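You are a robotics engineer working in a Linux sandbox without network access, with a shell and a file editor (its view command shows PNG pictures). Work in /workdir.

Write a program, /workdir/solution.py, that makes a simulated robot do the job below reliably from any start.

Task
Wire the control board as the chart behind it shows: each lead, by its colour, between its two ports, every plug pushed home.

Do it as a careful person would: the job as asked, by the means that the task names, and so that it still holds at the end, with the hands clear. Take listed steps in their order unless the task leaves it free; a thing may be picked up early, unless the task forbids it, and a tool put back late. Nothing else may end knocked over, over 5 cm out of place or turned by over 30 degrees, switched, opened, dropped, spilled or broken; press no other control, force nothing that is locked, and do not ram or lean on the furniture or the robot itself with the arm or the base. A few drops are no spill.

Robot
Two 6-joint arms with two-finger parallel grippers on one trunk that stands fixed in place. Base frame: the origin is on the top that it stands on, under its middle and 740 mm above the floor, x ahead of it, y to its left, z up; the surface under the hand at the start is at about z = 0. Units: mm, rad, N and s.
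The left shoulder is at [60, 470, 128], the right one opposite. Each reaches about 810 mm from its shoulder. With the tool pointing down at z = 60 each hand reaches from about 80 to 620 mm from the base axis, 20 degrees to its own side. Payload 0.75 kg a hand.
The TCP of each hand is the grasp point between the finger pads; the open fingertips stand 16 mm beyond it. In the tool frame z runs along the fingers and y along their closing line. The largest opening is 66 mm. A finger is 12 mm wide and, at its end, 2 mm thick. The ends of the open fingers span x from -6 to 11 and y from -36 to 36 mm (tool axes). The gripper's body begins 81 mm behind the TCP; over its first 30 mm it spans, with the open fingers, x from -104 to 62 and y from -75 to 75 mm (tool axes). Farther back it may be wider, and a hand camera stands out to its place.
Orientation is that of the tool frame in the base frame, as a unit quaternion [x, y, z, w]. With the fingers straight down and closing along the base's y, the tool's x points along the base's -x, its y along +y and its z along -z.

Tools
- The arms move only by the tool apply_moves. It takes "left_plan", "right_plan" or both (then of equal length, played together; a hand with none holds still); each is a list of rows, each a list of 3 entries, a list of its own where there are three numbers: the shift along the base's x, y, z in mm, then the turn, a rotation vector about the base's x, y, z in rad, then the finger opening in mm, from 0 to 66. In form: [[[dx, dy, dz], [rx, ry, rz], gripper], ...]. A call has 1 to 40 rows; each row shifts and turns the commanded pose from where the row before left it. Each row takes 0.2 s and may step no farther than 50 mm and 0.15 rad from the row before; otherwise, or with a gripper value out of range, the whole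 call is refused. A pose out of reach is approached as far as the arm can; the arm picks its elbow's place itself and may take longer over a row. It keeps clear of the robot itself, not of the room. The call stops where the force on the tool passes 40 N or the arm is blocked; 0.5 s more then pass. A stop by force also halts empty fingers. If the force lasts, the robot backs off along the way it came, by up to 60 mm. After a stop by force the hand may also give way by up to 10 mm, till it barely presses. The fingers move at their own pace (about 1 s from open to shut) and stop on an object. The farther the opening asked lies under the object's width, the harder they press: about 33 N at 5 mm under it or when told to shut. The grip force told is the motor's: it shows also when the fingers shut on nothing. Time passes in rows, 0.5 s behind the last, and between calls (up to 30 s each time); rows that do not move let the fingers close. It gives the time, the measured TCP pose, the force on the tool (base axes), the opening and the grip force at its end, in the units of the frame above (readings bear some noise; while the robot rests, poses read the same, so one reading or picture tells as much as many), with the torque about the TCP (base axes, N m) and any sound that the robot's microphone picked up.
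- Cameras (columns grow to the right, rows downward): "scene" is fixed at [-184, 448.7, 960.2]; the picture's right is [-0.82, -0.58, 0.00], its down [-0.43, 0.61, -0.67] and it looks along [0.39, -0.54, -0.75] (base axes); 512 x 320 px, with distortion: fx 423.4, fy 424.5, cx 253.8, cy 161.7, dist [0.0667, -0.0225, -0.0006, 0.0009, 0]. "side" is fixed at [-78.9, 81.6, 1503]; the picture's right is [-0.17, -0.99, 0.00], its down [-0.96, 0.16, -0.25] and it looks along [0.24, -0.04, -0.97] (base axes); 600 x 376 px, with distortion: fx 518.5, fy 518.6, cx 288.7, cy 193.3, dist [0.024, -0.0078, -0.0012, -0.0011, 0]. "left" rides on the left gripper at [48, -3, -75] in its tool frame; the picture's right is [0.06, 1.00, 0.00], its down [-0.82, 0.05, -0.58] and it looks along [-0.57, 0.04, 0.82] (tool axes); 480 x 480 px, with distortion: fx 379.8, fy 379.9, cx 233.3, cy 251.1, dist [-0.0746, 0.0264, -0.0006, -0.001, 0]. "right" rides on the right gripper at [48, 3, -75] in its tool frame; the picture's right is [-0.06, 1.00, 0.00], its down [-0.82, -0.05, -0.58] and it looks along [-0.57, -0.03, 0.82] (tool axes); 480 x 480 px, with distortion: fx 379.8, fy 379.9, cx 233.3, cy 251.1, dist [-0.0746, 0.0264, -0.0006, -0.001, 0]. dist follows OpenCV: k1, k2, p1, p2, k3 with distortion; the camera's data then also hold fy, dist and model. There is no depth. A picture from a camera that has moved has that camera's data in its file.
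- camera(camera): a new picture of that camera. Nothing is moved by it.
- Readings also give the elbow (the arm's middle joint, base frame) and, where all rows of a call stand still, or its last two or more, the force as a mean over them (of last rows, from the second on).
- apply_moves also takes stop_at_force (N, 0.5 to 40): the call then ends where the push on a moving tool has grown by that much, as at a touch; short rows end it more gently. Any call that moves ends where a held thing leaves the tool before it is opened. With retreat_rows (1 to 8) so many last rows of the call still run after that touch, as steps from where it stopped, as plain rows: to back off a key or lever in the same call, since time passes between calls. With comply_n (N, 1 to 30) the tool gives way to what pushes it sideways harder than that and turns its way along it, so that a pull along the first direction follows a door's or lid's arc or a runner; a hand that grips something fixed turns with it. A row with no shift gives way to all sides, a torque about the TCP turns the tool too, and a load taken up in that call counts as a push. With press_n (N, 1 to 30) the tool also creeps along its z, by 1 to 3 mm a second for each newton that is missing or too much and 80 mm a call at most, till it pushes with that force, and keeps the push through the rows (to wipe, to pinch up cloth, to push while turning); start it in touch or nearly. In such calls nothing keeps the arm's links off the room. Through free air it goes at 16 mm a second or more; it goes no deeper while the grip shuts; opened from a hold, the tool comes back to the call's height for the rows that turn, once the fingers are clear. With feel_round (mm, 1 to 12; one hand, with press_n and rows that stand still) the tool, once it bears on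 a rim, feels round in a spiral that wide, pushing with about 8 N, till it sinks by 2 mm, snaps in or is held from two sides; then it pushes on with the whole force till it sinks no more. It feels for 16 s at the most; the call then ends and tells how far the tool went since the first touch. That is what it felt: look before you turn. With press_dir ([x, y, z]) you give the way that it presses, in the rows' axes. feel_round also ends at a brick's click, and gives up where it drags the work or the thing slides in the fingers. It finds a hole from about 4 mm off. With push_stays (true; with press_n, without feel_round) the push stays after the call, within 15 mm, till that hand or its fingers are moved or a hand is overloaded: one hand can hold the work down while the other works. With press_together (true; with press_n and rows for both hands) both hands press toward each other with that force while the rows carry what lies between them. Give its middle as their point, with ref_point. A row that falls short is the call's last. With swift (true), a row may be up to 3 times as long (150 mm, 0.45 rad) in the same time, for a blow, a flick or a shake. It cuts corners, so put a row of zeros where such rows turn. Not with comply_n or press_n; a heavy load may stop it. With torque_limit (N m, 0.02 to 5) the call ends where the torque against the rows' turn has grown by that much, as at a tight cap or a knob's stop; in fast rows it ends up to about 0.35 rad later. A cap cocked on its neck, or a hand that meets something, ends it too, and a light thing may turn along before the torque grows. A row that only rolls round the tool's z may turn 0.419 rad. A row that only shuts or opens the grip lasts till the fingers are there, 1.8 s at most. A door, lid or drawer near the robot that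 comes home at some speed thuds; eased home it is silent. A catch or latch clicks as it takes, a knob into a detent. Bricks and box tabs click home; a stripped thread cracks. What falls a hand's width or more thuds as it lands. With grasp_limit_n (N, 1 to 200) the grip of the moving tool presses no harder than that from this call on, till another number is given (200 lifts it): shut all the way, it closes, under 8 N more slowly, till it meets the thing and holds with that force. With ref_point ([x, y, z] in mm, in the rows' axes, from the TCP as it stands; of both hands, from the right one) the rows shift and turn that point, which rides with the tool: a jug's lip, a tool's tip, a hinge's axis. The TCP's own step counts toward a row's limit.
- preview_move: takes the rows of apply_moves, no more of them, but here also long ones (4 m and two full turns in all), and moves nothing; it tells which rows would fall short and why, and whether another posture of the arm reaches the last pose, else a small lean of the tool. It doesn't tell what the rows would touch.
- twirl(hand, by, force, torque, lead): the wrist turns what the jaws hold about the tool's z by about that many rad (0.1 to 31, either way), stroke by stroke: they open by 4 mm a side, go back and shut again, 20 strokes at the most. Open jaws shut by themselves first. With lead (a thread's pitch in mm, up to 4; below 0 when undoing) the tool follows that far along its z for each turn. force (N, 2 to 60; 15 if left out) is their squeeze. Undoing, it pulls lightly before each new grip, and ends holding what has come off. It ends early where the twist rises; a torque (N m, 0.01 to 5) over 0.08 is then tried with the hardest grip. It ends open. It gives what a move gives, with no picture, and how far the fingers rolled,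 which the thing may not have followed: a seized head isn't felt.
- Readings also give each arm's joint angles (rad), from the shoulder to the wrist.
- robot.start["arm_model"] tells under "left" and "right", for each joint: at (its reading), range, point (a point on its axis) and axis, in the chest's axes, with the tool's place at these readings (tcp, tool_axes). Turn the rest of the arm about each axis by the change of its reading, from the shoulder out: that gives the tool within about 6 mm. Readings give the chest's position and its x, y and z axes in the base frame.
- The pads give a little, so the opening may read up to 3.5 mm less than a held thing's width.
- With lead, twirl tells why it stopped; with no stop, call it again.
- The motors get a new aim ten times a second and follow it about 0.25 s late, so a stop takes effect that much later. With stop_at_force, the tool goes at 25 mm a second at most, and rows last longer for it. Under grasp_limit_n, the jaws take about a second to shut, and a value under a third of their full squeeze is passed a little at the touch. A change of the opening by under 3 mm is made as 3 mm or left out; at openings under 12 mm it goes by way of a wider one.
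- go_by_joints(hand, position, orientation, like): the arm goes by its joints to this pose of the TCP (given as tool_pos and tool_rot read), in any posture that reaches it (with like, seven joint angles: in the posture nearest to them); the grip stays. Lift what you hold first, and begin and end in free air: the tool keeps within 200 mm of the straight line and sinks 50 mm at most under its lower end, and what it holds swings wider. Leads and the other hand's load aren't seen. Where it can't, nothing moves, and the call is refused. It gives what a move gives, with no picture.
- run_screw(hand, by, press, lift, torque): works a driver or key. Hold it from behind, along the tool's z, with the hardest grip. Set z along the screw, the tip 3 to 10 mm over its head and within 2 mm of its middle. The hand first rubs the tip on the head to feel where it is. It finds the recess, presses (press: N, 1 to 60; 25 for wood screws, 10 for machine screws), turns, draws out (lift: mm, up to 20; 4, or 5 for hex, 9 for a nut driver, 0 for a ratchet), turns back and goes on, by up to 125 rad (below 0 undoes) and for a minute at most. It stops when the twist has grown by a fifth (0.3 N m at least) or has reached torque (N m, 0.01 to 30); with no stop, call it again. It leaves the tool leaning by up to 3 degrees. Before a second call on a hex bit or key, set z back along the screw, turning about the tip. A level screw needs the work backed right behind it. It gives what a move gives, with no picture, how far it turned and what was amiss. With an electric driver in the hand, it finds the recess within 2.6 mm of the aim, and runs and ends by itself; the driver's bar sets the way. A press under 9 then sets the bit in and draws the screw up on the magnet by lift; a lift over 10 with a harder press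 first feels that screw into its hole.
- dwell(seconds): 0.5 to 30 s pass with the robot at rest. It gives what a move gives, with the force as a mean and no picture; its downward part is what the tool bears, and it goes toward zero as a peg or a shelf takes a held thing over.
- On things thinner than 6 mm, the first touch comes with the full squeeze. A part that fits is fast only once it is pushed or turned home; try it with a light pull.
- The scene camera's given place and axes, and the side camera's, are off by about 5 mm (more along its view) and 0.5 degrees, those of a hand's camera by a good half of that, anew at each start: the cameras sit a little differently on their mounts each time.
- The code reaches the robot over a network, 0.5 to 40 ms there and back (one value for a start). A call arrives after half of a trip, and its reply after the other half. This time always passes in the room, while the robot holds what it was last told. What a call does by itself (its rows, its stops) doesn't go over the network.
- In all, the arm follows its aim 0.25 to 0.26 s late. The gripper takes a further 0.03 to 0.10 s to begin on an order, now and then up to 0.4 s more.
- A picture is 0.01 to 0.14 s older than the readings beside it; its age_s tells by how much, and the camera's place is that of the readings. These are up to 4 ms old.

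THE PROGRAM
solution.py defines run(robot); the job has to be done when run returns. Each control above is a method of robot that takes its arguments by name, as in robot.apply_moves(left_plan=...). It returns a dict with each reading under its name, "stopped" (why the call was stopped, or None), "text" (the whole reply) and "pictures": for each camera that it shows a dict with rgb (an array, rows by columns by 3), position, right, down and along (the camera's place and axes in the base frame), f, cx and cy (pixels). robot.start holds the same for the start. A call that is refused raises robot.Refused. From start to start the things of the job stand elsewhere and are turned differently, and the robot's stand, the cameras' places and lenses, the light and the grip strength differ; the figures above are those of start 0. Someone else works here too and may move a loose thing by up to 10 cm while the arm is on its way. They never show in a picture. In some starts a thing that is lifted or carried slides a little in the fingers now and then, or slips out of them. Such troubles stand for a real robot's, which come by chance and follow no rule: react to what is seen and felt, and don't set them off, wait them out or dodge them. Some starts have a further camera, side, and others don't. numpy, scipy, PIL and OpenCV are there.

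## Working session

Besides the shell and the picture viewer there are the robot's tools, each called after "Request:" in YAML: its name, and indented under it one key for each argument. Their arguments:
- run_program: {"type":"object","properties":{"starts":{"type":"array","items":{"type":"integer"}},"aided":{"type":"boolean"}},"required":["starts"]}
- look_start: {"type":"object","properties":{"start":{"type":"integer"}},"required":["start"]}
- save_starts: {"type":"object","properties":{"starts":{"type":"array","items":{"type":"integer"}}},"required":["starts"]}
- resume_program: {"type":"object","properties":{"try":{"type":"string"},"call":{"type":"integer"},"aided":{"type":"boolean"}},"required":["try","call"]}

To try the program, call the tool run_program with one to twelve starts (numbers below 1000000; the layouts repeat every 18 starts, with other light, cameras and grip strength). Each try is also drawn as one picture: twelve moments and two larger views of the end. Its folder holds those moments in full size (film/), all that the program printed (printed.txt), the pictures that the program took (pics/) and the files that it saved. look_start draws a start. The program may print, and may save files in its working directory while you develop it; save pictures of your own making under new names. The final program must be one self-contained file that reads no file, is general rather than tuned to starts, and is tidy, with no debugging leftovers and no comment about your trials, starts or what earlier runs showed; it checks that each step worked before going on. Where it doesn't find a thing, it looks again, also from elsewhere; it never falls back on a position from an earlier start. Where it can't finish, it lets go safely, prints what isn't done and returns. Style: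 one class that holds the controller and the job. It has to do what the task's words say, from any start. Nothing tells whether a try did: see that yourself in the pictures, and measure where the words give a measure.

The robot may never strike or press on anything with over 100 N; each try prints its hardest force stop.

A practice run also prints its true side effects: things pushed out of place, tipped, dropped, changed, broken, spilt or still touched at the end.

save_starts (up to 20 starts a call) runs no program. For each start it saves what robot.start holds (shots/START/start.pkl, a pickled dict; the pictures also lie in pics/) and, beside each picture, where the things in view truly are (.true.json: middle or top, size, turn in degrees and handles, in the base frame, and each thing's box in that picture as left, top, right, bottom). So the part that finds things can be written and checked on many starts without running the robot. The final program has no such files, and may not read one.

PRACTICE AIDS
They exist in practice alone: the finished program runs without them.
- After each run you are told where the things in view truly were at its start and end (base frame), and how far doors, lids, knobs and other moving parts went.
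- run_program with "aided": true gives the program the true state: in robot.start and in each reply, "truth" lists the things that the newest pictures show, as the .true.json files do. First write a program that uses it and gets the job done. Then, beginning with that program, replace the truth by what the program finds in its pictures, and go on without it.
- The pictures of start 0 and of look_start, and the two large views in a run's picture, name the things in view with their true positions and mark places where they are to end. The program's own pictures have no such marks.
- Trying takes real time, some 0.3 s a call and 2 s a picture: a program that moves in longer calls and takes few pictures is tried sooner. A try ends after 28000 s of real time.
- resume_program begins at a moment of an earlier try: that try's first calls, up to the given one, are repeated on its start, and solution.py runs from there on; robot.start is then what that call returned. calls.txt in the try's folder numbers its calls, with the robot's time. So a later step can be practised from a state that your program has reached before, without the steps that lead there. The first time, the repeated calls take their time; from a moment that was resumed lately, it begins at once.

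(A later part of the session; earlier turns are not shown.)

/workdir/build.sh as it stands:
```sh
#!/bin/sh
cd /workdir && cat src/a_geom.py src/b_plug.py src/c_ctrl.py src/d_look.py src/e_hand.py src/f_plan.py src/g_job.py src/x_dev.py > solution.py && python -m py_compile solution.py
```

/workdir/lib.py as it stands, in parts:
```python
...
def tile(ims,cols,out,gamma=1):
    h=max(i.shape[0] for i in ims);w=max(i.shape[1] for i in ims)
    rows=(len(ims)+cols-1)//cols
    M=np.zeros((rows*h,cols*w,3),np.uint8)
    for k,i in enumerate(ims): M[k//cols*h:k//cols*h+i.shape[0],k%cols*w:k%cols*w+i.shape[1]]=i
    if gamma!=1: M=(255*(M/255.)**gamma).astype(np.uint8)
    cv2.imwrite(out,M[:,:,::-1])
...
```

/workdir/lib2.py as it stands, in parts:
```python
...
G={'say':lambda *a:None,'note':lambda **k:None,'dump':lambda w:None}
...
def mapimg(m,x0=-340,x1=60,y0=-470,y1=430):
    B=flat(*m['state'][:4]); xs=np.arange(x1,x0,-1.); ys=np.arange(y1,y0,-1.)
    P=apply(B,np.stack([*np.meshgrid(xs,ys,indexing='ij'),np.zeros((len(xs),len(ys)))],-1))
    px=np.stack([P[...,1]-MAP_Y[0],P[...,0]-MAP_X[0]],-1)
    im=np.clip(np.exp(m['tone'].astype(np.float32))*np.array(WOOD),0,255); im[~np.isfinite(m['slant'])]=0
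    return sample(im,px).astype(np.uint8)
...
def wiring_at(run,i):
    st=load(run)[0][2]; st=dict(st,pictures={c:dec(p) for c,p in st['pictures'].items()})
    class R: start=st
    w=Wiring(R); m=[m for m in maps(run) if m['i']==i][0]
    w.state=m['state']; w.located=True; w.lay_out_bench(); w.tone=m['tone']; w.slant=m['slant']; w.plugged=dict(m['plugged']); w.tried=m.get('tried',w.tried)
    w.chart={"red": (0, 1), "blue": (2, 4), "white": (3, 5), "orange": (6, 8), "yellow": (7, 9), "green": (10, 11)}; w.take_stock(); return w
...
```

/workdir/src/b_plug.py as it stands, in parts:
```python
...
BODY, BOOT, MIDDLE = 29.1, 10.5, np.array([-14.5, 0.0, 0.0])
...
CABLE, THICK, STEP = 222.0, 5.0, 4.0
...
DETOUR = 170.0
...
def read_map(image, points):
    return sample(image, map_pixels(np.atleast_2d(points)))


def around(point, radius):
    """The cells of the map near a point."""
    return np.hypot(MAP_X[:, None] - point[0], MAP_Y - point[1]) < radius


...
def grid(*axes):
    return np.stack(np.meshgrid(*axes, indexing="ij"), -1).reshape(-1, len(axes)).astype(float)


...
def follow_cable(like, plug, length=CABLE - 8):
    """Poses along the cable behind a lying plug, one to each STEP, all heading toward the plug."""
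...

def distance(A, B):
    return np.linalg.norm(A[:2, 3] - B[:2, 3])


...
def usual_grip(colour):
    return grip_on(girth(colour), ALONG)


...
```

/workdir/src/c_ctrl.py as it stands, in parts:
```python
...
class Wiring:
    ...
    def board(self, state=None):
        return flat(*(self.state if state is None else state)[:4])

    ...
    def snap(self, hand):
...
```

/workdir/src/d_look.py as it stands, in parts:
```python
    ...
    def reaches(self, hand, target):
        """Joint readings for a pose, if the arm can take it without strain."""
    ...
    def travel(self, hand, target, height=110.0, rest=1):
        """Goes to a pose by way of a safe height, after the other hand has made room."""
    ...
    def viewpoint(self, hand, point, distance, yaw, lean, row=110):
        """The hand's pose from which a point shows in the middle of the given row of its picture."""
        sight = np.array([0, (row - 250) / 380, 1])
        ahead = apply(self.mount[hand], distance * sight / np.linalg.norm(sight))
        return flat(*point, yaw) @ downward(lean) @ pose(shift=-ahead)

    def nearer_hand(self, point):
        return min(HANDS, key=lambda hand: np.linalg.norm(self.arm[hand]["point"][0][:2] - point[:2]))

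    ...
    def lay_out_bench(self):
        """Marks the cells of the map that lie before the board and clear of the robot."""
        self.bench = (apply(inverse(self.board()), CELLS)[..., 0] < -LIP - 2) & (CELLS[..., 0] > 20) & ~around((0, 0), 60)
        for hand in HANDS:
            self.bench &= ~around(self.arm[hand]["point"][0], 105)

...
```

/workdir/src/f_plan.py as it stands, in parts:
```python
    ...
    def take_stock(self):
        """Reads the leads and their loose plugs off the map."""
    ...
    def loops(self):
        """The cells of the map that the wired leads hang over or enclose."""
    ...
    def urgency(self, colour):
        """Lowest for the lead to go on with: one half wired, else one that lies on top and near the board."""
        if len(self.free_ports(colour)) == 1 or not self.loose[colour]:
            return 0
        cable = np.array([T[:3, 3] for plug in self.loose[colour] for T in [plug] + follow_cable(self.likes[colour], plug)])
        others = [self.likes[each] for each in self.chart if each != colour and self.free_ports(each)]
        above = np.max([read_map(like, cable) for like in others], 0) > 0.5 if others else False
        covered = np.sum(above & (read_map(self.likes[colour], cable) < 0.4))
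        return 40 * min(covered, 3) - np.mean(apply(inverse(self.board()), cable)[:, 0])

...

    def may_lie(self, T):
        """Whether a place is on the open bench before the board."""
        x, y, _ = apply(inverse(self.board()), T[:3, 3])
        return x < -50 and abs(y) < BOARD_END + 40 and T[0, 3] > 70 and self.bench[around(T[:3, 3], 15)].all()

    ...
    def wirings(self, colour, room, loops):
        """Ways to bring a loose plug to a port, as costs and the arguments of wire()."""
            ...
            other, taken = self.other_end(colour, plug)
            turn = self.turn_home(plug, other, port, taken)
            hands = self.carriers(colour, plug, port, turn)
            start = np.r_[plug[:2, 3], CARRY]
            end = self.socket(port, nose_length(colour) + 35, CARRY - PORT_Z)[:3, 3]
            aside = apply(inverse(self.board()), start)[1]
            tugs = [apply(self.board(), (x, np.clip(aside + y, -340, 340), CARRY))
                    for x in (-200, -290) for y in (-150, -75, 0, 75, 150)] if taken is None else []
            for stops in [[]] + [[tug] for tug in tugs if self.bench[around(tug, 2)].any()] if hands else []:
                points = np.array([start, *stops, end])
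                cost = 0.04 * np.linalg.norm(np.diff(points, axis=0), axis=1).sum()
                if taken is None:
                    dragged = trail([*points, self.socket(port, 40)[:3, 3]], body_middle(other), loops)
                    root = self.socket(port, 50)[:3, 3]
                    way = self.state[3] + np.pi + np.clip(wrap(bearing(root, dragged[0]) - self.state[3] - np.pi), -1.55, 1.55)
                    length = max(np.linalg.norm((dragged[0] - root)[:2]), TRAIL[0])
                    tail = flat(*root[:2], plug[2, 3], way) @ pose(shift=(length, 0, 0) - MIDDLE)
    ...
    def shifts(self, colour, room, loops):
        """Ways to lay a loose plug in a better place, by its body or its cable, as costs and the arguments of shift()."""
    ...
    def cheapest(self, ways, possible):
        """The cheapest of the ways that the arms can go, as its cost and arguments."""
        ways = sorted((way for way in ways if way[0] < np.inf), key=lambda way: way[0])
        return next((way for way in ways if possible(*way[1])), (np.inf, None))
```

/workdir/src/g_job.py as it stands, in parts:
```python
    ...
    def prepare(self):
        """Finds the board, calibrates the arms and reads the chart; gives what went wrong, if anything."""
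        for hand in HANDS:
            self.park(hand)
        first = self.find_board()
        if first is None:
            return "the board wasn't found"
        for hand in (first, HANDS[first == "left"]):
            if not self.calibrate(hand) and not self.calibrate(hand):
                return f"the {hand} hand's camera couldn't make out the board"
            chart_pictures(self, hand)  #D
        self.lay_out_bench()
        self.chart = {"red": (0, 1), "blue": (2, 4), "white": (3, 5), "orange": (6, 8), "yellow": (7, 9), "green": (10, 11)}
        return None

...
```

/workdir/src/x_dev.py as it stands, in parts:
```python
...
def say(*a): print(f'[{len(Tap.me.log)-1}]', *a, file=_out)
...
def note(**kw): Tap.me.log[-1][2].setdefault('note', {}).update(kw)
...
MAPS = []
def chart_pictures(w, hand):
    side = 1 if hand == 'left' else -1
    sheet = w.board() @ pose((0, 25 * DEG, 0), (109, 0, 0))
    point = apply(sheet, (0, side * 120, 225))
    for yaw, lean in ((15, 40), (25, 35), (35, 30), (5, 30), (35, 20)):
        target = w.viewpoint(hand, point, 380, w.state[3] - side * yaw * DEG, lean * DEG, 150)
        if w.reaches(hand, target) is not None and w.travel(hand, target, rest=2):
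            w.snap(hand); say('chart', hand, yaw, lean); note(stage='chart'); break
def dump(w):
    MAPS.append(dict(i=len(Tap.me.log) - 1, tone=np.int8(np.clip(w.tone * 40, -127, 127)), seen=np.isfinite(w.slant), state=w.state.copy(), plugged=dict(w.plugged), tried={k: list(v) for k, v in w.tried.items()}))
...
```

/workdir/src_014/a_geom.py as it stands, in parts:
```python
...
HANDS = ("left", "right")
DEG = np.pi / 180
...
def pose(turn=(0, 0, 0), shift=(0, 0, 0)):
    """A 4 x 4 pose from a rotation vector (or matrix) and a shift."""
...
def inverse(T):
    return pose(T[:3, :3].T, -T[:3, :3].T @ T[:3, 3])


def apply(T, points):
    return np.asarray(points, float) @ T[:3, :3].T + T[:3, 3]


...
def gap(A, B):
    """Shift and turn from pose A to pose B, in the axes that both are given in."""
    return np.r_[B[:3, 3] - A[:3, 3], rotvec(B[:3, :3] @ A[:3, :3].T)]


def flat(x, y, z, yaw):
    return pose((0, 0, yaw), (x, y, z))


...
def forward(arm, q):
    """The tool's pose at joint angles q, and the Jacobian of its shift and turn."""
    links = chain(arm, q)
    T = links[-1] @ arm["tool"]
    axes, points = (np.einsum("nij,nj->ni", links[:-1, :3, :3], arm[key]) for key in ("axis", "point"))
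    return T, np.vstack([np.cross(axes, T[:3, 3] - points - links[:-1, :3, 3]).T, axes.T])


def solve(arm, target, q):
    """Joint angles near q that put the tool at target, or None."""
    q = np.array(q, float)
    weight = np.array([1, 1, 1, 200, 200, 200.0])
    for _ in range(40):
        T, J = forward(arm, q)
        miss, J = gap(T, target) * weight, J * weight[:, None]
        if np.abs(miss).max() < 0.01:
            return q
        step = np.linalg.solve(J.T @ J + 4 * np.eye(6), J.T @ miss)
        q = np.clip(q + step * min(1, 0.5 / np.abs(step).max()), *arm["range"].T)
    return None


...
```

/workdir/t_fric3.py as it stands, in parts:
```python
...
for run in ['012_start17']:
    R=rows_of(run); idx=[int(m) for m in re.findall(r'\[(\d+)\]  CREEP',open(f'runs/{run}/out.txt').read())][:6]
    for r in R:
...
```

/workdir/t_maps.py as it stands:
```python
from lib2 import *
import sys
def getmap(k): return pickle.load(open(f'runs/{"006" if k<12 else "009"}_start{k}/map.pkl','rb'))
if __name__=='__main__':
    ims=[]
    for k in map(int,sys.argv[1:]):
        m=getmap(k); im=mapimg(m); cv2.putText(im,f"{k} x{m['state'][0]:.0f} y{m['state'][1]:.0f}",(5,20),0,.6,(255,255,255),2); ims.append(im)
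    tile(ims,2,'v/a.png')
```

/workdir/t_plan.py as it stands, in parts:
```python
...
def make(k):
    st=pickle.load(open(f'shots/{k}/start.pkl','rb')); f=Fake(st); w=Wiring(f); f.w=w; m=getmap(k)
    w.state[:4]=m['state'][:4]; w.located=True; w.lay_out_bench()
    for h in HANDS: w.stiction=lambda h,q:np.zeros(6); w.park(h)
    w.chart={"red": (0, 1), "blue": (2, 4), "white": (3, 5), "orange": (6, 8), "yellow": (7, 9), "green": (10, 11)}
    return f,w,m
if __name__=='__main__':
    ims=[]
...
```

```bash
cd /workdir && sed -i 's/def distance(A, B)/def apart(A, B)/' src/b_plug.py && sed -i 's/ distance(/ apart(/g' src/f_plan.py src/g_job.py && python - <<'P'
def sub(f,a,b):
    s=open('src/'+f).read(); assert s.count(a)==1,(f,a,s.count(a)); open('src/'+f,'w').write(s.replace(a,b))
sub('g_job.py','''            chart_pictures(self, hand)  #D
        self.lay_out_bench()
''','''        self.lay_out_bench()
        chart_pictures(self)  #D
''')
s=open('src/x_dev.py').read(); i=s.index('def chart_pictures'); j=s.index('def dump(')
s=s[:i]+'''def chart_pictures(w):
    sheet = w.board() @ pose((0, 25 * DEG, 0), (109, 0, 0))
    for aside in (120, -120) if w.busy == 'left' else (-120, 120):
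        point = apply(sheet, (0, aside, 225)); first = w.nearer_hand(point)
        for (yaw, lean), hand in itertools.product(((15, 40), (30, 35), (42, 30)), (first, HANDS[first == 'left'])):
            target = w.viewpoint(hand, point, 380, w.state[3] + yaw * (-DEG if hand == 'left' else DEG), lean * DEG, 150)
            if w.reaches(hand, target) is not None and w.travel(hand, target, rest=2):
                w.snap(hand); say('chart', hand, yaw, lean); note(stage='chart'); break
'''+s[j:]
open('src/x_dev.py','w').write(s)
P
./build.sh; cat > t_plan2.py <<'P'
from t_plan import *
def px(w,p):
    b=apply(inverse(w.board()),np.asarray(p)); return (int(430-b[1]),int(60-b[0]))
def arrow(w,im,T,c,th=1): cv2.arrowedLine(im,px(w,apply(T,(-BODY,0,0))),px(w,T[:3,3]),c,th,tipLength=.3)
def draw(w,im,col):
    room=w.room(col); loops=w.loops(); t=time.time()
    for T in w.loose[col]:
        arrow(w,im,T,(0,0,0))
    cost,a=w.cheapest(w.wirings(col,room,loops),w.can_wire)
    if cost>DETOUR+30:
        c2,b=w.cheapest(w.shifts(col,room,loops),w.can_shift)
        if c2+DETOUR<cost:
            _,hand,hold,size,g,st,goal=b
            cv2.polylines(im,[np.int32([px(w,T[:3,3]) for T in st])],False,(255,0,0),2); arrow(w,im,goal,(255,0,0),2)
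            return f'{col}:SHIFT {hand[0]} {size[0]} c{c2:.0f}/{cost:.0f} {time.time()-t:.1f}s'
    if a:
        _,hand,plug,slew,port,st,tail=a
        cv2.polylines(im,[np.int32([px(w,T[:3,3]) for T in st])],False,(255,0,255) if hand=='left' else (0,255,255),1); arrow(w,im,tail,(255,255,255))
        return f'{col}:{hand[0]}{port} c{cost:.0f} s{slew/DEG:.0f}'
    return f'{col}:NOWAY({len(w.loose[col])})'
if __name__=='__main__':
    ims=[]
    for a in sys.argv[1:]:
        if ':' in a:
            run,i=a.split(':'); w=wiring_at(run,int(i)); m=dict(state=w.state,tone=w.tone,slant=w.slant)
            col=[l.split()[2] for l in open(f'runs/{run}/out.txt') if l.startswith(f'[{i}] LEAD')]; order=col
        else:
            f,w,m=make(int(a)); w.tone=m['tone'].astype(np.float32); w.slant=m['slant'].astype(float); w.take_stock()
            order=sorted(w.chart,key=w.urgency); print(a,[(c,round(w.urgency(c)),len(w.loose[c])) for c in order])
        im=mapimg(m).copy(); t=time.time()
        print('  ',a,[draw(w,im,c) for c in order],round(time.time()-t,1)); cv2.putText(im,a,(5,20),0,.6,(255,255,255),2); ims.append(im if len(sys.argv)<8 else cv2.resize(im,None,fx=.6,fy=.6,interpolation=cv2.INTER_AREA))
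    tile(ims,2 if len(ims)<7 else 3,'v/a.png')
P
time python t_plan2.py 0 2 3 4 5 6 7 8 9 10 11 12 13 14 15 16 17
```

```text
0 [('white', 43, 2), ('orange', 75, 2), ('green', 155, 2), ('red', 171, 2), ('yellow', 171, 2), ('blue', 241, 2)]
   0 ['white:r3 c88 s-0', 'orange:r6 c50 s-0', 'green:r11 c49 s0', 'red:l0 c68 s-0', 'yellow:r9 c52 s0', 'blue:r4 c71 s0'] 6.6
2 [('orange', 62, 2), ('white', 71, 2), ('green', 154, 2), ('red', 157, 2), ('blue', 236, 2), ('yellow', 240, 2)]
   2 ['orange:r6 c57 s-0', 'white:l5 c62 s0', 'green:r11 c51 s0', 'red:l0 c52 s-0', 'blue:l2 c79 s-0', 'yellow:r9 c64 s0'] 8.6
3 [('white', 58, 2), ('orange', 60, 2), ('green', 89, 2), ('yellow', 98, 2), ('red', 211, 2), ('blue', 259, 2)]
   3 ['white:SHIFT l 5.0 c59/inf 11.5s', 'orange:r6 c73 s-0', 'green:r11 c89 s0', 'yellow:r7 c57 s-0', 'red:l1 c195 s24', 'blue:r4 c122 s0'] 16.4
4 [('red', 67, 2), ('orange', 95, 2), ('green', 158, 2), ('white', 158, 2), ('blue', 227, 2), ('yellow', 270, 2)]
   4 ['red:l0 c54 s-0', 'orange:r6 c59 s-0', 'green:r11 c51 s0', 'white:l5 c62 s0', 'blue:l2 c65 s-0', 'yellow:r9 c68 s0'] 7.3
5 [('orange', 47, 2), ('white', 77, 2), ('red', 128, 2), ('yellow', 163, 2), ('green', 166, 2), ('blue', 254, 2)]
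   5 ['orange:r8 c88 s0', 'white:r5 c53 s0', 'red:l0 c55 s-0', 'yellow:r9 c58 s0', 'green:r10 c181 s-0', 'blue:SHIFT r 5.0 c89/inf 6.9s'] 11.6
6 [('orange', 52, 2), ('white', 88, 2), ('red', 129, 2), ('green', 135, 2), ('yellow', 163, 2), ('blue', 174, 2)]
   6 ['orange:r6 c56 s-0', 'white:r5 c57 s0', 'red:l0 c57 s-0', 'green:r11 c56 s0', 'yellow:r7 c56 s-0', 'blue:r4 c81 s0'] 7.6
7 [('orange', 55, 2), ('white', 81, 2), ('red', 142, 2), ('yellow', 197, 2), ('green', 207, 2), ('blue', 258, 2)]
   7 ['orange:r6 c55 s-0', 'white:r5 c58 s0', 'red:l0 c52 s-0', 'yellow:r9 c75 s0', 'green:r11 c47 s0', 'blue:SHIFT l 5.0 c58/inf 12.9s'] 24.2
8 [('white', 60, 2), ('orange', 124, 2), ('red', 169, 2), ('green', 191, 2), ('yellow', 237, 2), ('blue', 247, 2)]
   8 ['white:l3 c99 s-0', 'orange:r6 c66 s-0', 'red:l0 c53 s-0', 'green:r11 c69 s0', 'yellow:r9 c86 s24', 'blue:l2 c67 s-0'] 9.3
9 [('white', 37, 2), ('green', 75, 2), ('orange', 158, 2), ('red', 160, 2), ('yellow', 186, 2), ('blue', 210, 1)]
   9 ['white:SHIFT l 16.0 c38/inf 17.9s', 'green:r11 c100 s12', 'orange:r8 c81 s0', 'red:l0 c47 s-0', 'yellow:r9 c62 s0', 'blue:l2 c73 s-0'] 26.7
10 [('red', 61, 2), ('white', 129, 2), ('green', 139, 2), ('orange', 146, 2), ('yellow', 223, 2), ('blue', 343, 2)]
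   10 ['red:l0 c93 s-0', 'white:r5 c83 s0', 'green:r11 c52 s0', 'orange:r8 c60 s0', 'yellow:r9 c73 s0', 'blue:SHIFT l 16.0 c51/inf 6.4s'] 12.8
11 [('white', 51, 2), ('orange', 68, 2), ('red', 111, 2), ('green', 174, 2), ('yellow', 193, 2), ('blue', 237, 2)]
   11 ['white:l5 c58 s0', 'orange:r6 c59 s-0', 'red:l0 c52 s-0', 'green:r11 c69 s0', 'yellow:r9 c83 s0', 'blue:l2 c69 s-0'] 10.0
12 [('orange', 58, 2), ('white', 58, 2), ('red', 137, 2), ('green', 195, 2), ('yellow', 257, 2), ('blue', 268, 2)]
   12 ['orange:r6 c56 s-0', 'white:l3 c68 s-0', 'red:l0 c53 s-0', 'green:r11 c53 s0', 'yellow:r9 c83 s12', 'blue:SHIFT l 16.0 c50/inf 26.6s'] 34.6
13 [('orange', 29, 2), ('white', 86, 2), ('green', 96, 2), ('red', 178, 2), ('yellow', 222, 2), ('blue', 250, 2)]
   13 ['orange:SHIFT r 13.0 c55/inf 23.7s', 'white:r5 c60 s0', 'green:r11 c49 s0', 'red:l0 c53 s-0', 'yellow:r9 c65 s0', 'blue:l2 c67 s-0'] 37.6
14 [('orange', 67, 2), ('white', 71, 2), ('green', 164, 2), ('red', 165, 2), ('yellow', 224, 2), ('blue', 256, 2)]
   14 ['orange:r8 c77 s0', 'white:l5 c61 s0', 'green:r11 c51 s0', 'red:l0 c54 s-0', 'yellow:r7 c77 s-0', 'blue:l2 c67 s-0'] 9.7
15 [('orange', 70, 2), ('white', 86, 2), ('green', 130, 2), ('red', 132, 2), ('blue', 248, 2), ('yellow', 295, 2)]
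   15 ['orange:r6 c57 s-0', 'white:l5 c63 s0', 'green:r11 c49 s0', 'red:l0 c53 s-0', 'blue:l2 c94 s-0', 'yellow:r9 c65 s0'] 9.3
16 [('white', 40, 2), ('red', 79, 2), ('orange', 93, 2), ('green', 113, 2), ('yellow', 179, 2), ('blue', 210, 2)]
   16 ['white:l3 c67 s-0', 'red:l0 c72 s-0', 'orange:r6 c66 s-0', 'green:r11 c84 s0', 'yellow:r7 c58 s-0', 'blue:r4 c102 s12'] 5.8
17 [('white', 56, 2), ('orange', 72, 2), ('green', 74, 2), ('red', 118, 2), ('blue', 255, 2), ('yellow', 374, 2)]
   17 ['white:l5 c60 s0', 'orange:r6 c67 s-0', 'green:SHIFT r 16.0 c65/inf 11.6s', 'red:l0 c51 s-0', 'blue:l2 c67 s-0', 'yellow:r9 c67 s0'] 17.8
real	4m29.413s
user	4m18.669s
sys	0m1.749s
```

View /workdir/v/a.png

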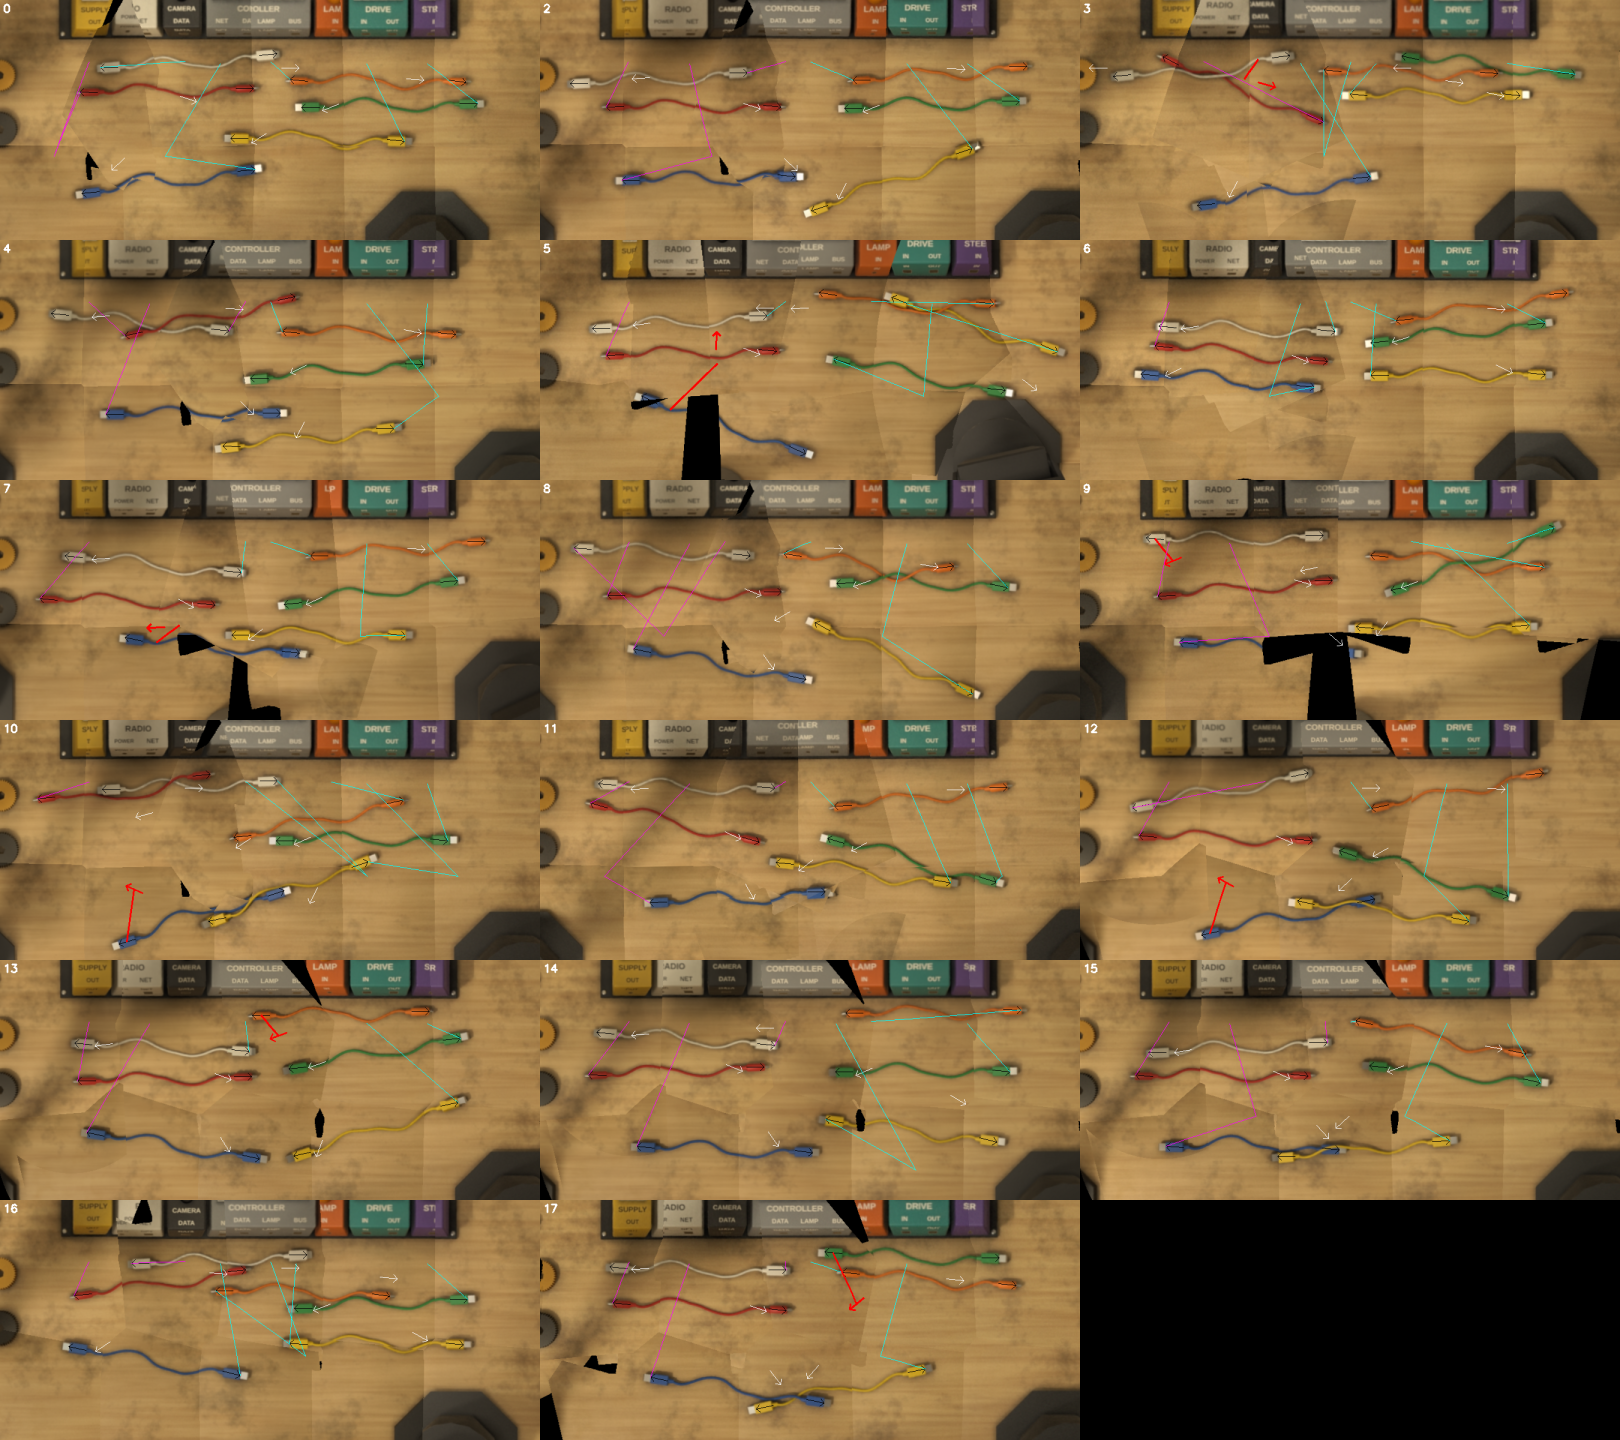

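```bash
cd /workdir && python - <<'P'
def sub(f,a,b):
    s=open('src/'+f).read(); assert s.count(a)==1,(f,a,s.count(a)); open('src/'+f,'w').write(s.replace(a,b))
sub('f_plan.py','''        cable = np.array([T[:3, 3] for plug in self.loose[colour] for T in [plug] + follow_cable(self.likes[colour], plug)])
''','''        cable = np.array([point for plug in self.loose[colour] for point in
                          [*apply(plug, grid(np.arange(-4, -BODY, -4), [0], [0])),
                           *(T[:3, 3] for T in follow_cable(self.likes[colour], plug, CABLE / 2))]])
''')
sub('f_plan.py','''T[0, 3] > 70 and self.bench[around(T[:3, 3], 15)].all()''','''T[0, 3] > 70 and self.on_bench(T[:3, 3])''')
sub('f_plan.py','''    def may_lie(self, T):''','''    def on_bench(self, point):
        return read_map(self.bench.view(np.uint8), point + grid((-12, 12), (-12, 12), [0])).all()

    def may_lie(self, T):''')
sub('f_plan.py','if self.bench[around(tug, 2)].any()]','if self.on_bench(tug)]')
P
python - <<'P'
from t_plan import *
for k in range(18):
    if k==1: continue
    f,w,m=make(k); w.tone=m['tone'].astype(np.float32); w.slant=m['slant'].astype(float); w.take_stock(); s=''
    for colour in w.chart:
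        cable = np.array([point for plug in w.loose[colour] for point in [*apply(plug, grid(np.arange(-4, -BODY, -4), [0], [0])), *(T[:3, 3] for T in follow_cable(w.likes[colour], plug, CABLE / 2))]])
        for e in w.chart:
            n=np.sum((read_map(w.likes[e],cable)>.5)&(read_map(w.likes[colour],cable)<.4))
            if n and e!=colour: s+=f' {e}/{colour}:{n}'
    print(k,s,'|',[c for c in sorted(w.chart,key=w.urgency)])
P
time python t_plan2.py 014_start9:247 014_start9:350 014_start9:713 014_start9:186 014_start3:518 014_start3:124 014_start0:95 014_start0:180 014_start0:324 014_start0:417 014_start2:106 014_start2:304
```

```text
0  | ['white', 'orange', 'red', 'green', 'yellow', 'blue']
2  | ['orange', 'white', 'green', 'red', 'blue', 'yellow']
3  white/red:2 | ['green', 'white', 'orange', 'yellow', 'red', 'blue']
4  red/white:1 | ['red', 'orange', 'white', 'green', 'blue', 'yellow']
5  orange/yellow:1 | ['orange', 'white', 'yellow', 'red', 'green', 'blue']
6  | ['orange', 'white', 'green', 'red', 'yellow', 'blue']
7  | ['orange', 'white', 'green', 'red', 'yellow', 'blue']
8  orange/green:1 | ['white', 'orange', 'red', 'green', 'yellow', 'blue']
9  | ['white', 'green', 'orange', 'red', 'yellow', 'blue']
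10  yellow/blue:2 red/white:1 | ['red', 'white', 'orange', 'green', 'yellow', 'blue']
11  | ['white', 'orange', 'red', 'green', 'yellow', 'blue']
12  yellow/blue:1 | ['orange', 'white', 'red', 'green', 'yellow', 'blue']
13  | ['orange', 'white', 'green', 'red', 'yellow', 'blue']
14  | ['orange', 'white', 'green', 'red', 'yellow', 'blue']
15  yellow/blue:1 | ['orange', 'white', 'green', 'red', 'yellow', 'blue']
16  | ['white', 'red', 'orange', 'green', 'yellow', 'blue']
17  blue/yellow:2 | ['green', 'white', 'orange', 'red', 'blue', 'yellow']
   014_start9:247 ['orange:SHIFT r 5.0 c78/inf 4.2s'] 4.3
   014_start9:350 ['orange:r8 c70 s12'] 0.1
   014_start9:713 ['white:SHIFT l 16.0 c74/504 12.3s'] 12.3
   014_start9:186 ['white:SHIFT l 5.0 c48/inf 26.5s'] 26.7
   014_start3:518 ['orange:SHIFT r 5.0 c87/inf 6.3s'] 6.3
   014_start3:124 ['orange:r8 c183 s0'] 1.6
   014_start0:95 ['white:SHIFT r 5.0 c78/inf 10.8s'] 11.0
   014_start0:180 ['orange:SHIFT r 5.0 c215/inf 6.1s'] 6.3
   014_start0:324 ['green:SHIFT r 5.0 c62/inf 4.3s'] 4.5
   014_start0:417 ['green:r10 c99 s-0'] 0.2
   014_start2:106 ['orange:SHIFT r 5.0 c97/inf 8.3s'] 8.5
   014_start2:304 ['green:r10 c101 s-0'] 0.2
real	1m38.951s
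user	1m37.097s
sys	0m2.262s
```

View /workdir/v/a.png

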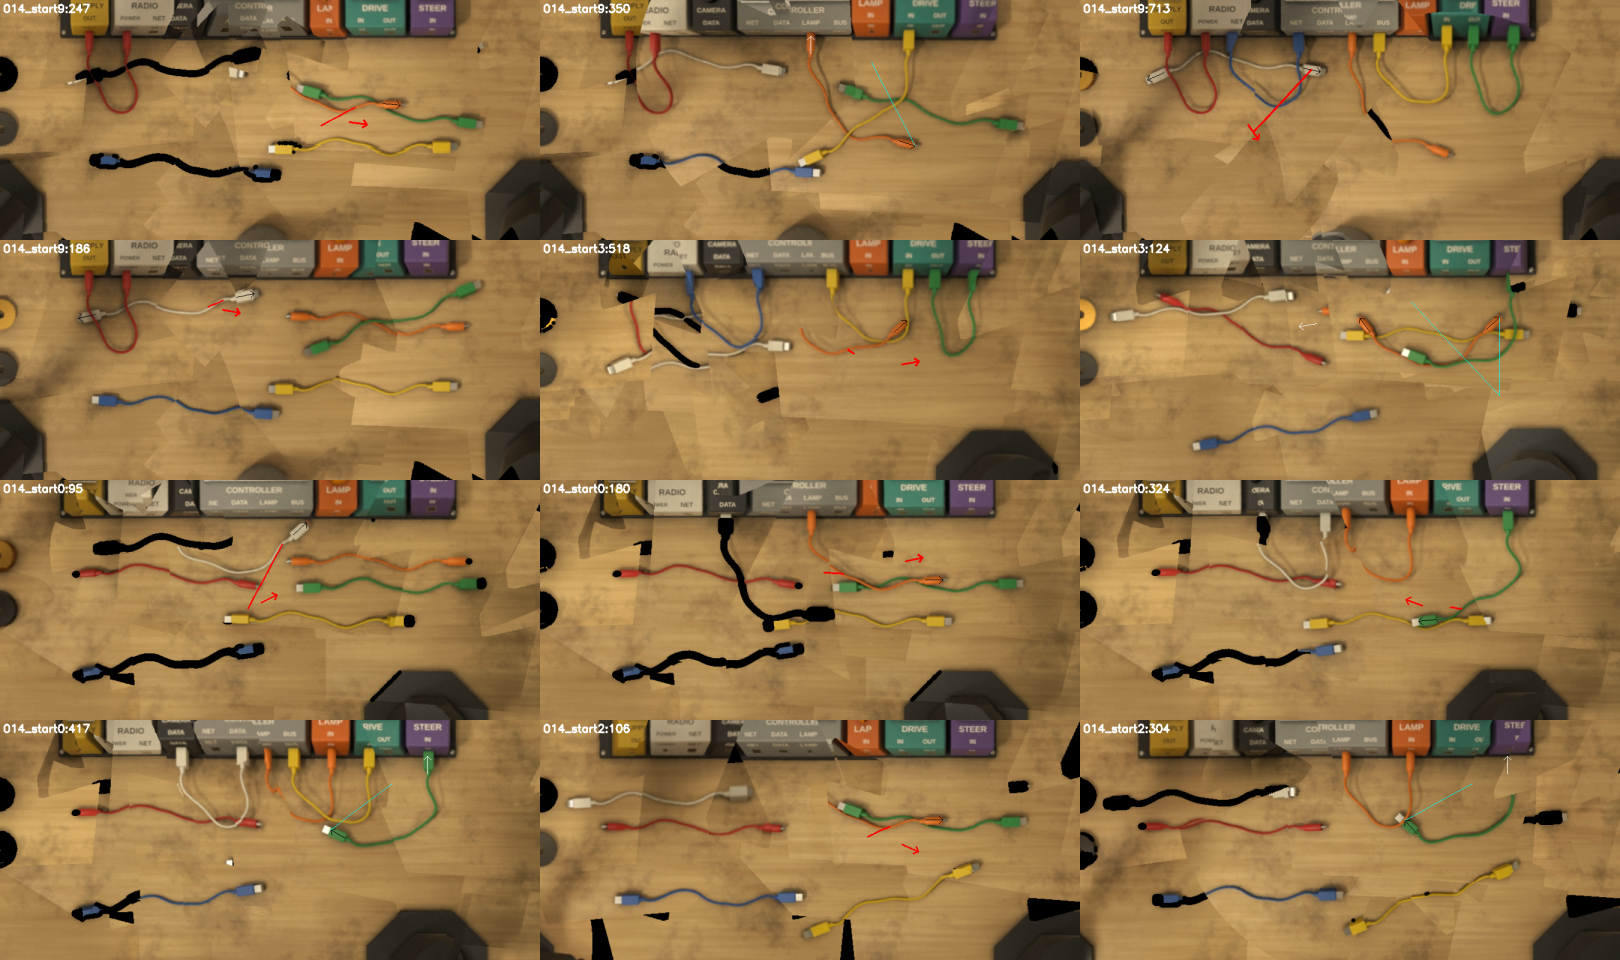

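```bash
cd /workdir && python - <<'P'
from t_plan import *
import lib2
f,w,m=make(2); rng=np.random.default_rng(0); its=[]
src=open('src/a_geom.py').read(); 
def solve2(arm,target,q):
    q = np.array(q, float); weight = np.array([1, 1, 1, 200, 200, 200.0]); h=[]
    for k in range(40):
        T, J = forward(arm, q)
        miss, J = gap(T, target) * weight, J * weight[:, None]; h.append(np.abs(miss).max())
        if np.abs(miss).max() < 0.01: its.append((True,h)); return q
        step = np.linalg.solve(J.T @ J + 4 * np.eye(6), J.T @ miss)
        q = np.clip(q + step * min(1, 0.5 / np.abs(step).max()), *arm["range"].T)
    its.append((False,h))
lib2.G['solve']=solve2; ok=[]
for _ in range(1500):
    T=flat(rng.uniform(70,400),rng.uniform(-500,500),6,rng.uniform(-3.14,3.14))@usual_grip('red'); n=len(its)
    q=w.reaches('right',T)
    if q is not None: ok.append(len(its[-1][1]))
print(np.bincount(ok), sum(not a for a,_ in its), len(its))
P
```

```text
[  0   0   0   0 130 346  74] 615 1268
```

```bash
cd /workdir && sed -i 's/    for _ in range(40):\n        T, J = forward/X/' src/a_geom.py && python - <<'P'
s=open('src/a_geom.py').read(); a="    for _ in range(40):\n        T, J = forward(arm, q)"; assert a in s
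open('src/a_geom.py','w').write(s.replace(a,a.replace('40','10')))
P
./build.sh && python -m pyflakes solution.py 2>/dev/null | head
```

```text
(no output)
```

Request:
run_program:
  starts: [9,3,5,10]
  aided: true

```text
start 9: the program ran to its end; ended at 1041 s after 681 calls; force stops 0; side effects: none; picture: runs/015_start9/film.png
truly, at the start (base frame, mm): red lead middle [250.0, 166.0, 3.0]; red plug middle [239.0, 296.0, 6.0], turned 5.0 degrees; red plug middle [261.0, 36.0, 6.0], turned -175.0 degrees; blue lead middle [153.0, 130.0, 3.0]; blue plug middle [161.0, 262.0, 7.0], turned -3.0 degrees; blue plug middle [145.0, -2.0, 7.0], turned 177.0 degrees; white lead middle [335.0, 182.0, 3.0]; white plug middle [334.0, 312.0, 6.0], turned 1.0 degrees; white plug middle [337.0, 51.0, 6.0], turned -179.0 degrees; orange lead middle [294.0, -190.0, 3.0]; orange plug middle [305.0, -61.0, 6.0], turned -2.0 degrees; orange plug middle [286.0, -319.0, 6.0], turned -179.0 degrees; yellow lead middle [185.0, -165.0, 3.0]; yellow plug middle [185.0, -32.0, 7.0], turned 0.0 degrees; yellow plug middle [185.0, -297.0, 7.0], turned -180.0 degrees; green lead middle [297.0, -217.0, 5.0]
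truly, at the end (base frame, mm): red lead middle [284.0, 250.0, 16.0]; red plug middle [355.0, 292.0, 24.0], turned -89.0 degrees; red plug middle [356.0, 233.0, 24.0], turned -88.0 degrees; blue lead middle [288.0, 123.0, 19.0]; blue plug middle [357.0, 191.0, 24.0], turned -89.0 degrees; blue plug middle [357.0, 73.0, 24.0], turned -89.0 degrees; white lead middle [310.0, 49.0, 20.0]; white plug middle [355.0, 130.0, 24.0], turned -83.0 degrees; white plug middle [356.0, 31.0, 24.0], turned -90.0 degrees; orange lead middle [286.0, -65.0, 14.0]; orange plug middle [356.0, -11.0, 24.0], turned -91.0 degrees; orange plug middle [356.0, -111.0, 24.0], turned -91.0 degrees; yellow lead middle [288.0, -119.0, 17.0]; yellow plug middle [357.0, -53.0, 24.0], turned -91.0 degrees; yellow plug middle [357.0, -171.0, 24.0], turned -90.0 degrees; green lead middle [283.0, -251.0, 18.0]
All leads are wired.

start 3: the program ran to its end; ended at 905 s after 616 calls; force stops 0; side effects: none; picture: runs/015_start3/film.png
truly, at the start (base frame, mm): red lead middle [330.0, 20.0, 3.0]; red plug middle [380.0, 141.0, 6.0], turned -22.0 degrees; red plug middle [281.0, -101.0, 6.0], turned 158.0 degrees; blue lead middle [161.0, -51.0, 3.0]; blue plug middle [138.0, 79.0, 7.0], turned 10.0 degrees; blue plug middle [185.0, -182.0, 7.0], turned -170.0 degrees; white lead middle [363.0, 85.0, 4.0]; white plug middle [354.0, 216.0, 6.0], turned 7.0 degrees; white plug middle [384.0, -43.0, 6.0], turned -173.0 degrees; orange lead middle [361.0, -261.0, 3.0]; orange plug middle [362.0, -130.0, 6.0], turned 0.0 degrees; orange plug middle [360.0, -391.0, 6.0], turned 180.0 degrees; yellow lead middle [322.0, -302.0, 3.0]; yellow plug middle [321.0, -170.0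, 7.0], turned 0.0 degrees; yellow plug middle [323.0, -435.0, 7.0], turned -180.0 degrees; green lead middle [373.0, -390.0, 3.0]
truly, at the end (base frame, mm): red lead middle [334.0, 101.0, 14.0]; red plug middle [405.0, 142.0, 23.0], turned -90.0 degrees; red plug middle [406.0, 83.0, 24.0], turned -90.0 degrees; blue lead middle [338.0, -25.0, 18.0]; blue plug middle [408.0, 41.0, 24.0], turned -90.0 degrees; blue plug middle [407.0, -77.0, 24.0], turned -91.0 degrees; white lead middle [335.0, -75.0, 16.0]; white plug middle [406.0, -18.0, 24.0], turned -90.0 degrees; white plug middle [405.0, -119.0, 24.0], turned -90.0 degrees; orange lead middle [336.0, -220.0, 16.0]; orange plug middle [406.0, -161.0, 24.0], turned -91.0 degrees; orange plug middle [406.0, -262.0, 24.0], turned -91.0 degrees; yellow lead middle [338.0, -269.0, 18.0]; yellow plug middle [407.0, -203.0, 24.0], turned -90.0 degrees; yellow plug middle [407.0, -321.0, 24.0], turned -90.0 degrees; green lead middle [332.0, -400.0, 16.0]
All leads are wired.

start 5: the program ran to its end; ended at 1823 s after 1225 calls; force stops 1, the hardest at 53 N; side effects: none; picture: runs/015_start5/film.png
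truly, at the start (base frame, mm): red lead middle [242.0, 37.0, 3.0]; red plug middle [239.0, 168.0, 6.0], turned 1.0 degrees; red plug middle [246.0, -94.0, 6.0], turned -179.0 degrees; blue lead middle [122.0, -15.0, 3.0]; blue plug middle [164.0, 110.0, 7.0], turned -19.0 degrees; blue plug middle [79.0, -141.0, 7.0], turned 161.0 degrees; white lead middle [294.0, 56.0, 3.0]; white plug middle [285.0, 186.0, 6.0], turned 4.0 degrees; white plug middle [304.0, -74.0, 6.0], turned -176.0 degrees; orange lead middle [323.0, -319.0, 4.0]; orange plug middle [339.0, -188.0, 6.0], turned -3.0 degrees; orange plug middle [324.0, -449.0, 6.0], turned 177.0 degrees; yellow lead middle [288.0, -431.0, 3.0]; yellow plug middle [329.0, -305.0, 7.0], turned -18.0 degrees; yellow plug middle [246.0, -557.0, 7.0], turned 162.0 degrees; green lead middle [202.0, -339.0, 3.0]
truly, at the end (base frame, mm): red lead middle [284.0, 102.0, 16.0]; red plug middle [356.0, 142.0, 24.0], turned -90.0 degrees; red plug middle [356.0, 83.0, 24.0], turned -90.0 degrees; blue lead middle [288.0, -25.0, 17.0]; blue plug middle [358.0, 41.0, 24.0], turned -90.0 degrees; blue plug middle [358.0, -77.0, 24.0], turned -90.0 degrees; white lead middle [286.0, -77.0, 15.0]; white plug middle [356.0, -18.0, 24.0], turned -90.0 degrees; white plug middle [356.0, -119.0, 24.0], turned -90.0 degrees; orange lead middle [287.0, -220.0, 15.0]; orange plug middle [356.0, -161.0, 24.0], turned -90.0 degrees; orange plug middle [356.0, -262.0, 24.0], turned -90.0 degrees; yellow lead middle [288.0, -269.0, 18.0]; yellow plug middle [358.0, -203.0, 24.0], turned -90.0 degrees; yellow plug middle [358.0, -321.0, 24.0], turned -90.0 degrees; green lead middle [253.0, -369.0, 19.0]
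Not done: leads not wired or not home: green

start 10: the program ran to its end; ended at 977 s after 663 calls; force stops 0; side effects: none; picture: runs/015_start10/film.png
truly, at the start (base frame, mm): red lead middle [360.0, 182.0, 4.0]; red plug middle [350.0, 314.0, 6.0], turned 8.0 degrees; red plug middle [387.0, 55.0, 6.0], turned -173.0 degrees; blue lead middle [155.0, 58.0, 3.0]; blue plug middle [109.0, 181.0, 7.0], turned 18.0 degrees; blue plug middle [191.0, -71.0, 7.0], turned -162.0 degrees; white lead middle [372.0, 76.0, 3.0]; white plug middle [365.0, 206.0, 6.0], turned 3.0 degrees; white plug middle [378.0, -55.0, 6.0], turned -177.0 degrees; orange lead middle [314.0, -142.0, 3.0]; orange plug middle [285.0, -14.0, 6.0], turned 13.0 degrees; orange plug middle [343.0, -269.0, 6.0], turned -167.0 degrees; yellow lead middle [199.0, -90.0, 5.0]; yellow plug middle [146.0, 30.0, 7.0], turned 22.0 degrees; yellow plug middle [244.0, -216.0, 7.0], turned -158.0 degrees; green lead middle [281.0, -215.0, 3.0]
truly, at the end (base frame, mm): red lead middle [334.0, 204.0, 13.0]; red plug middle [406.0, 242.0, 24.0], turned -90.0 degrees; red plug middle [406.0, 183.0, 24.0], turned -89.0 degrees; blue lead middle [337.0, 75.0, 18.0]; blue plug middle [407.0, 141.0, 24.0], turned -90.0 degrees; blue plug middle [407.0, 23.0, 24.0], turned -90.0 degrees; white lead middle [336.0, 23.0, 16.0]; white plug middle [406.0, 82.0, 24.0], turned -90.0 degrees; white plug middle [405.0, -19.0, 24.0], turned -90.0 degrees; orange lead middle [336.0, -120.0, 16.0]; orange plug middle [406.0, -61.0, 24.0], turned -91.0 degrees; orange plug middle [406.0, -162.0, 24.0], turned -91.0 degrees; yellow lead middle [338.0, -168.0, 20.0]; yellow plug middle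 [407.0, -103.0, 24.0], turned -90.0 degrees; yellow plug middle [407.0, -221.0, 24.0], turned -90.0 degrees; green lead middle [332.0, -300.0, 17.0]
All leads are wired.
```

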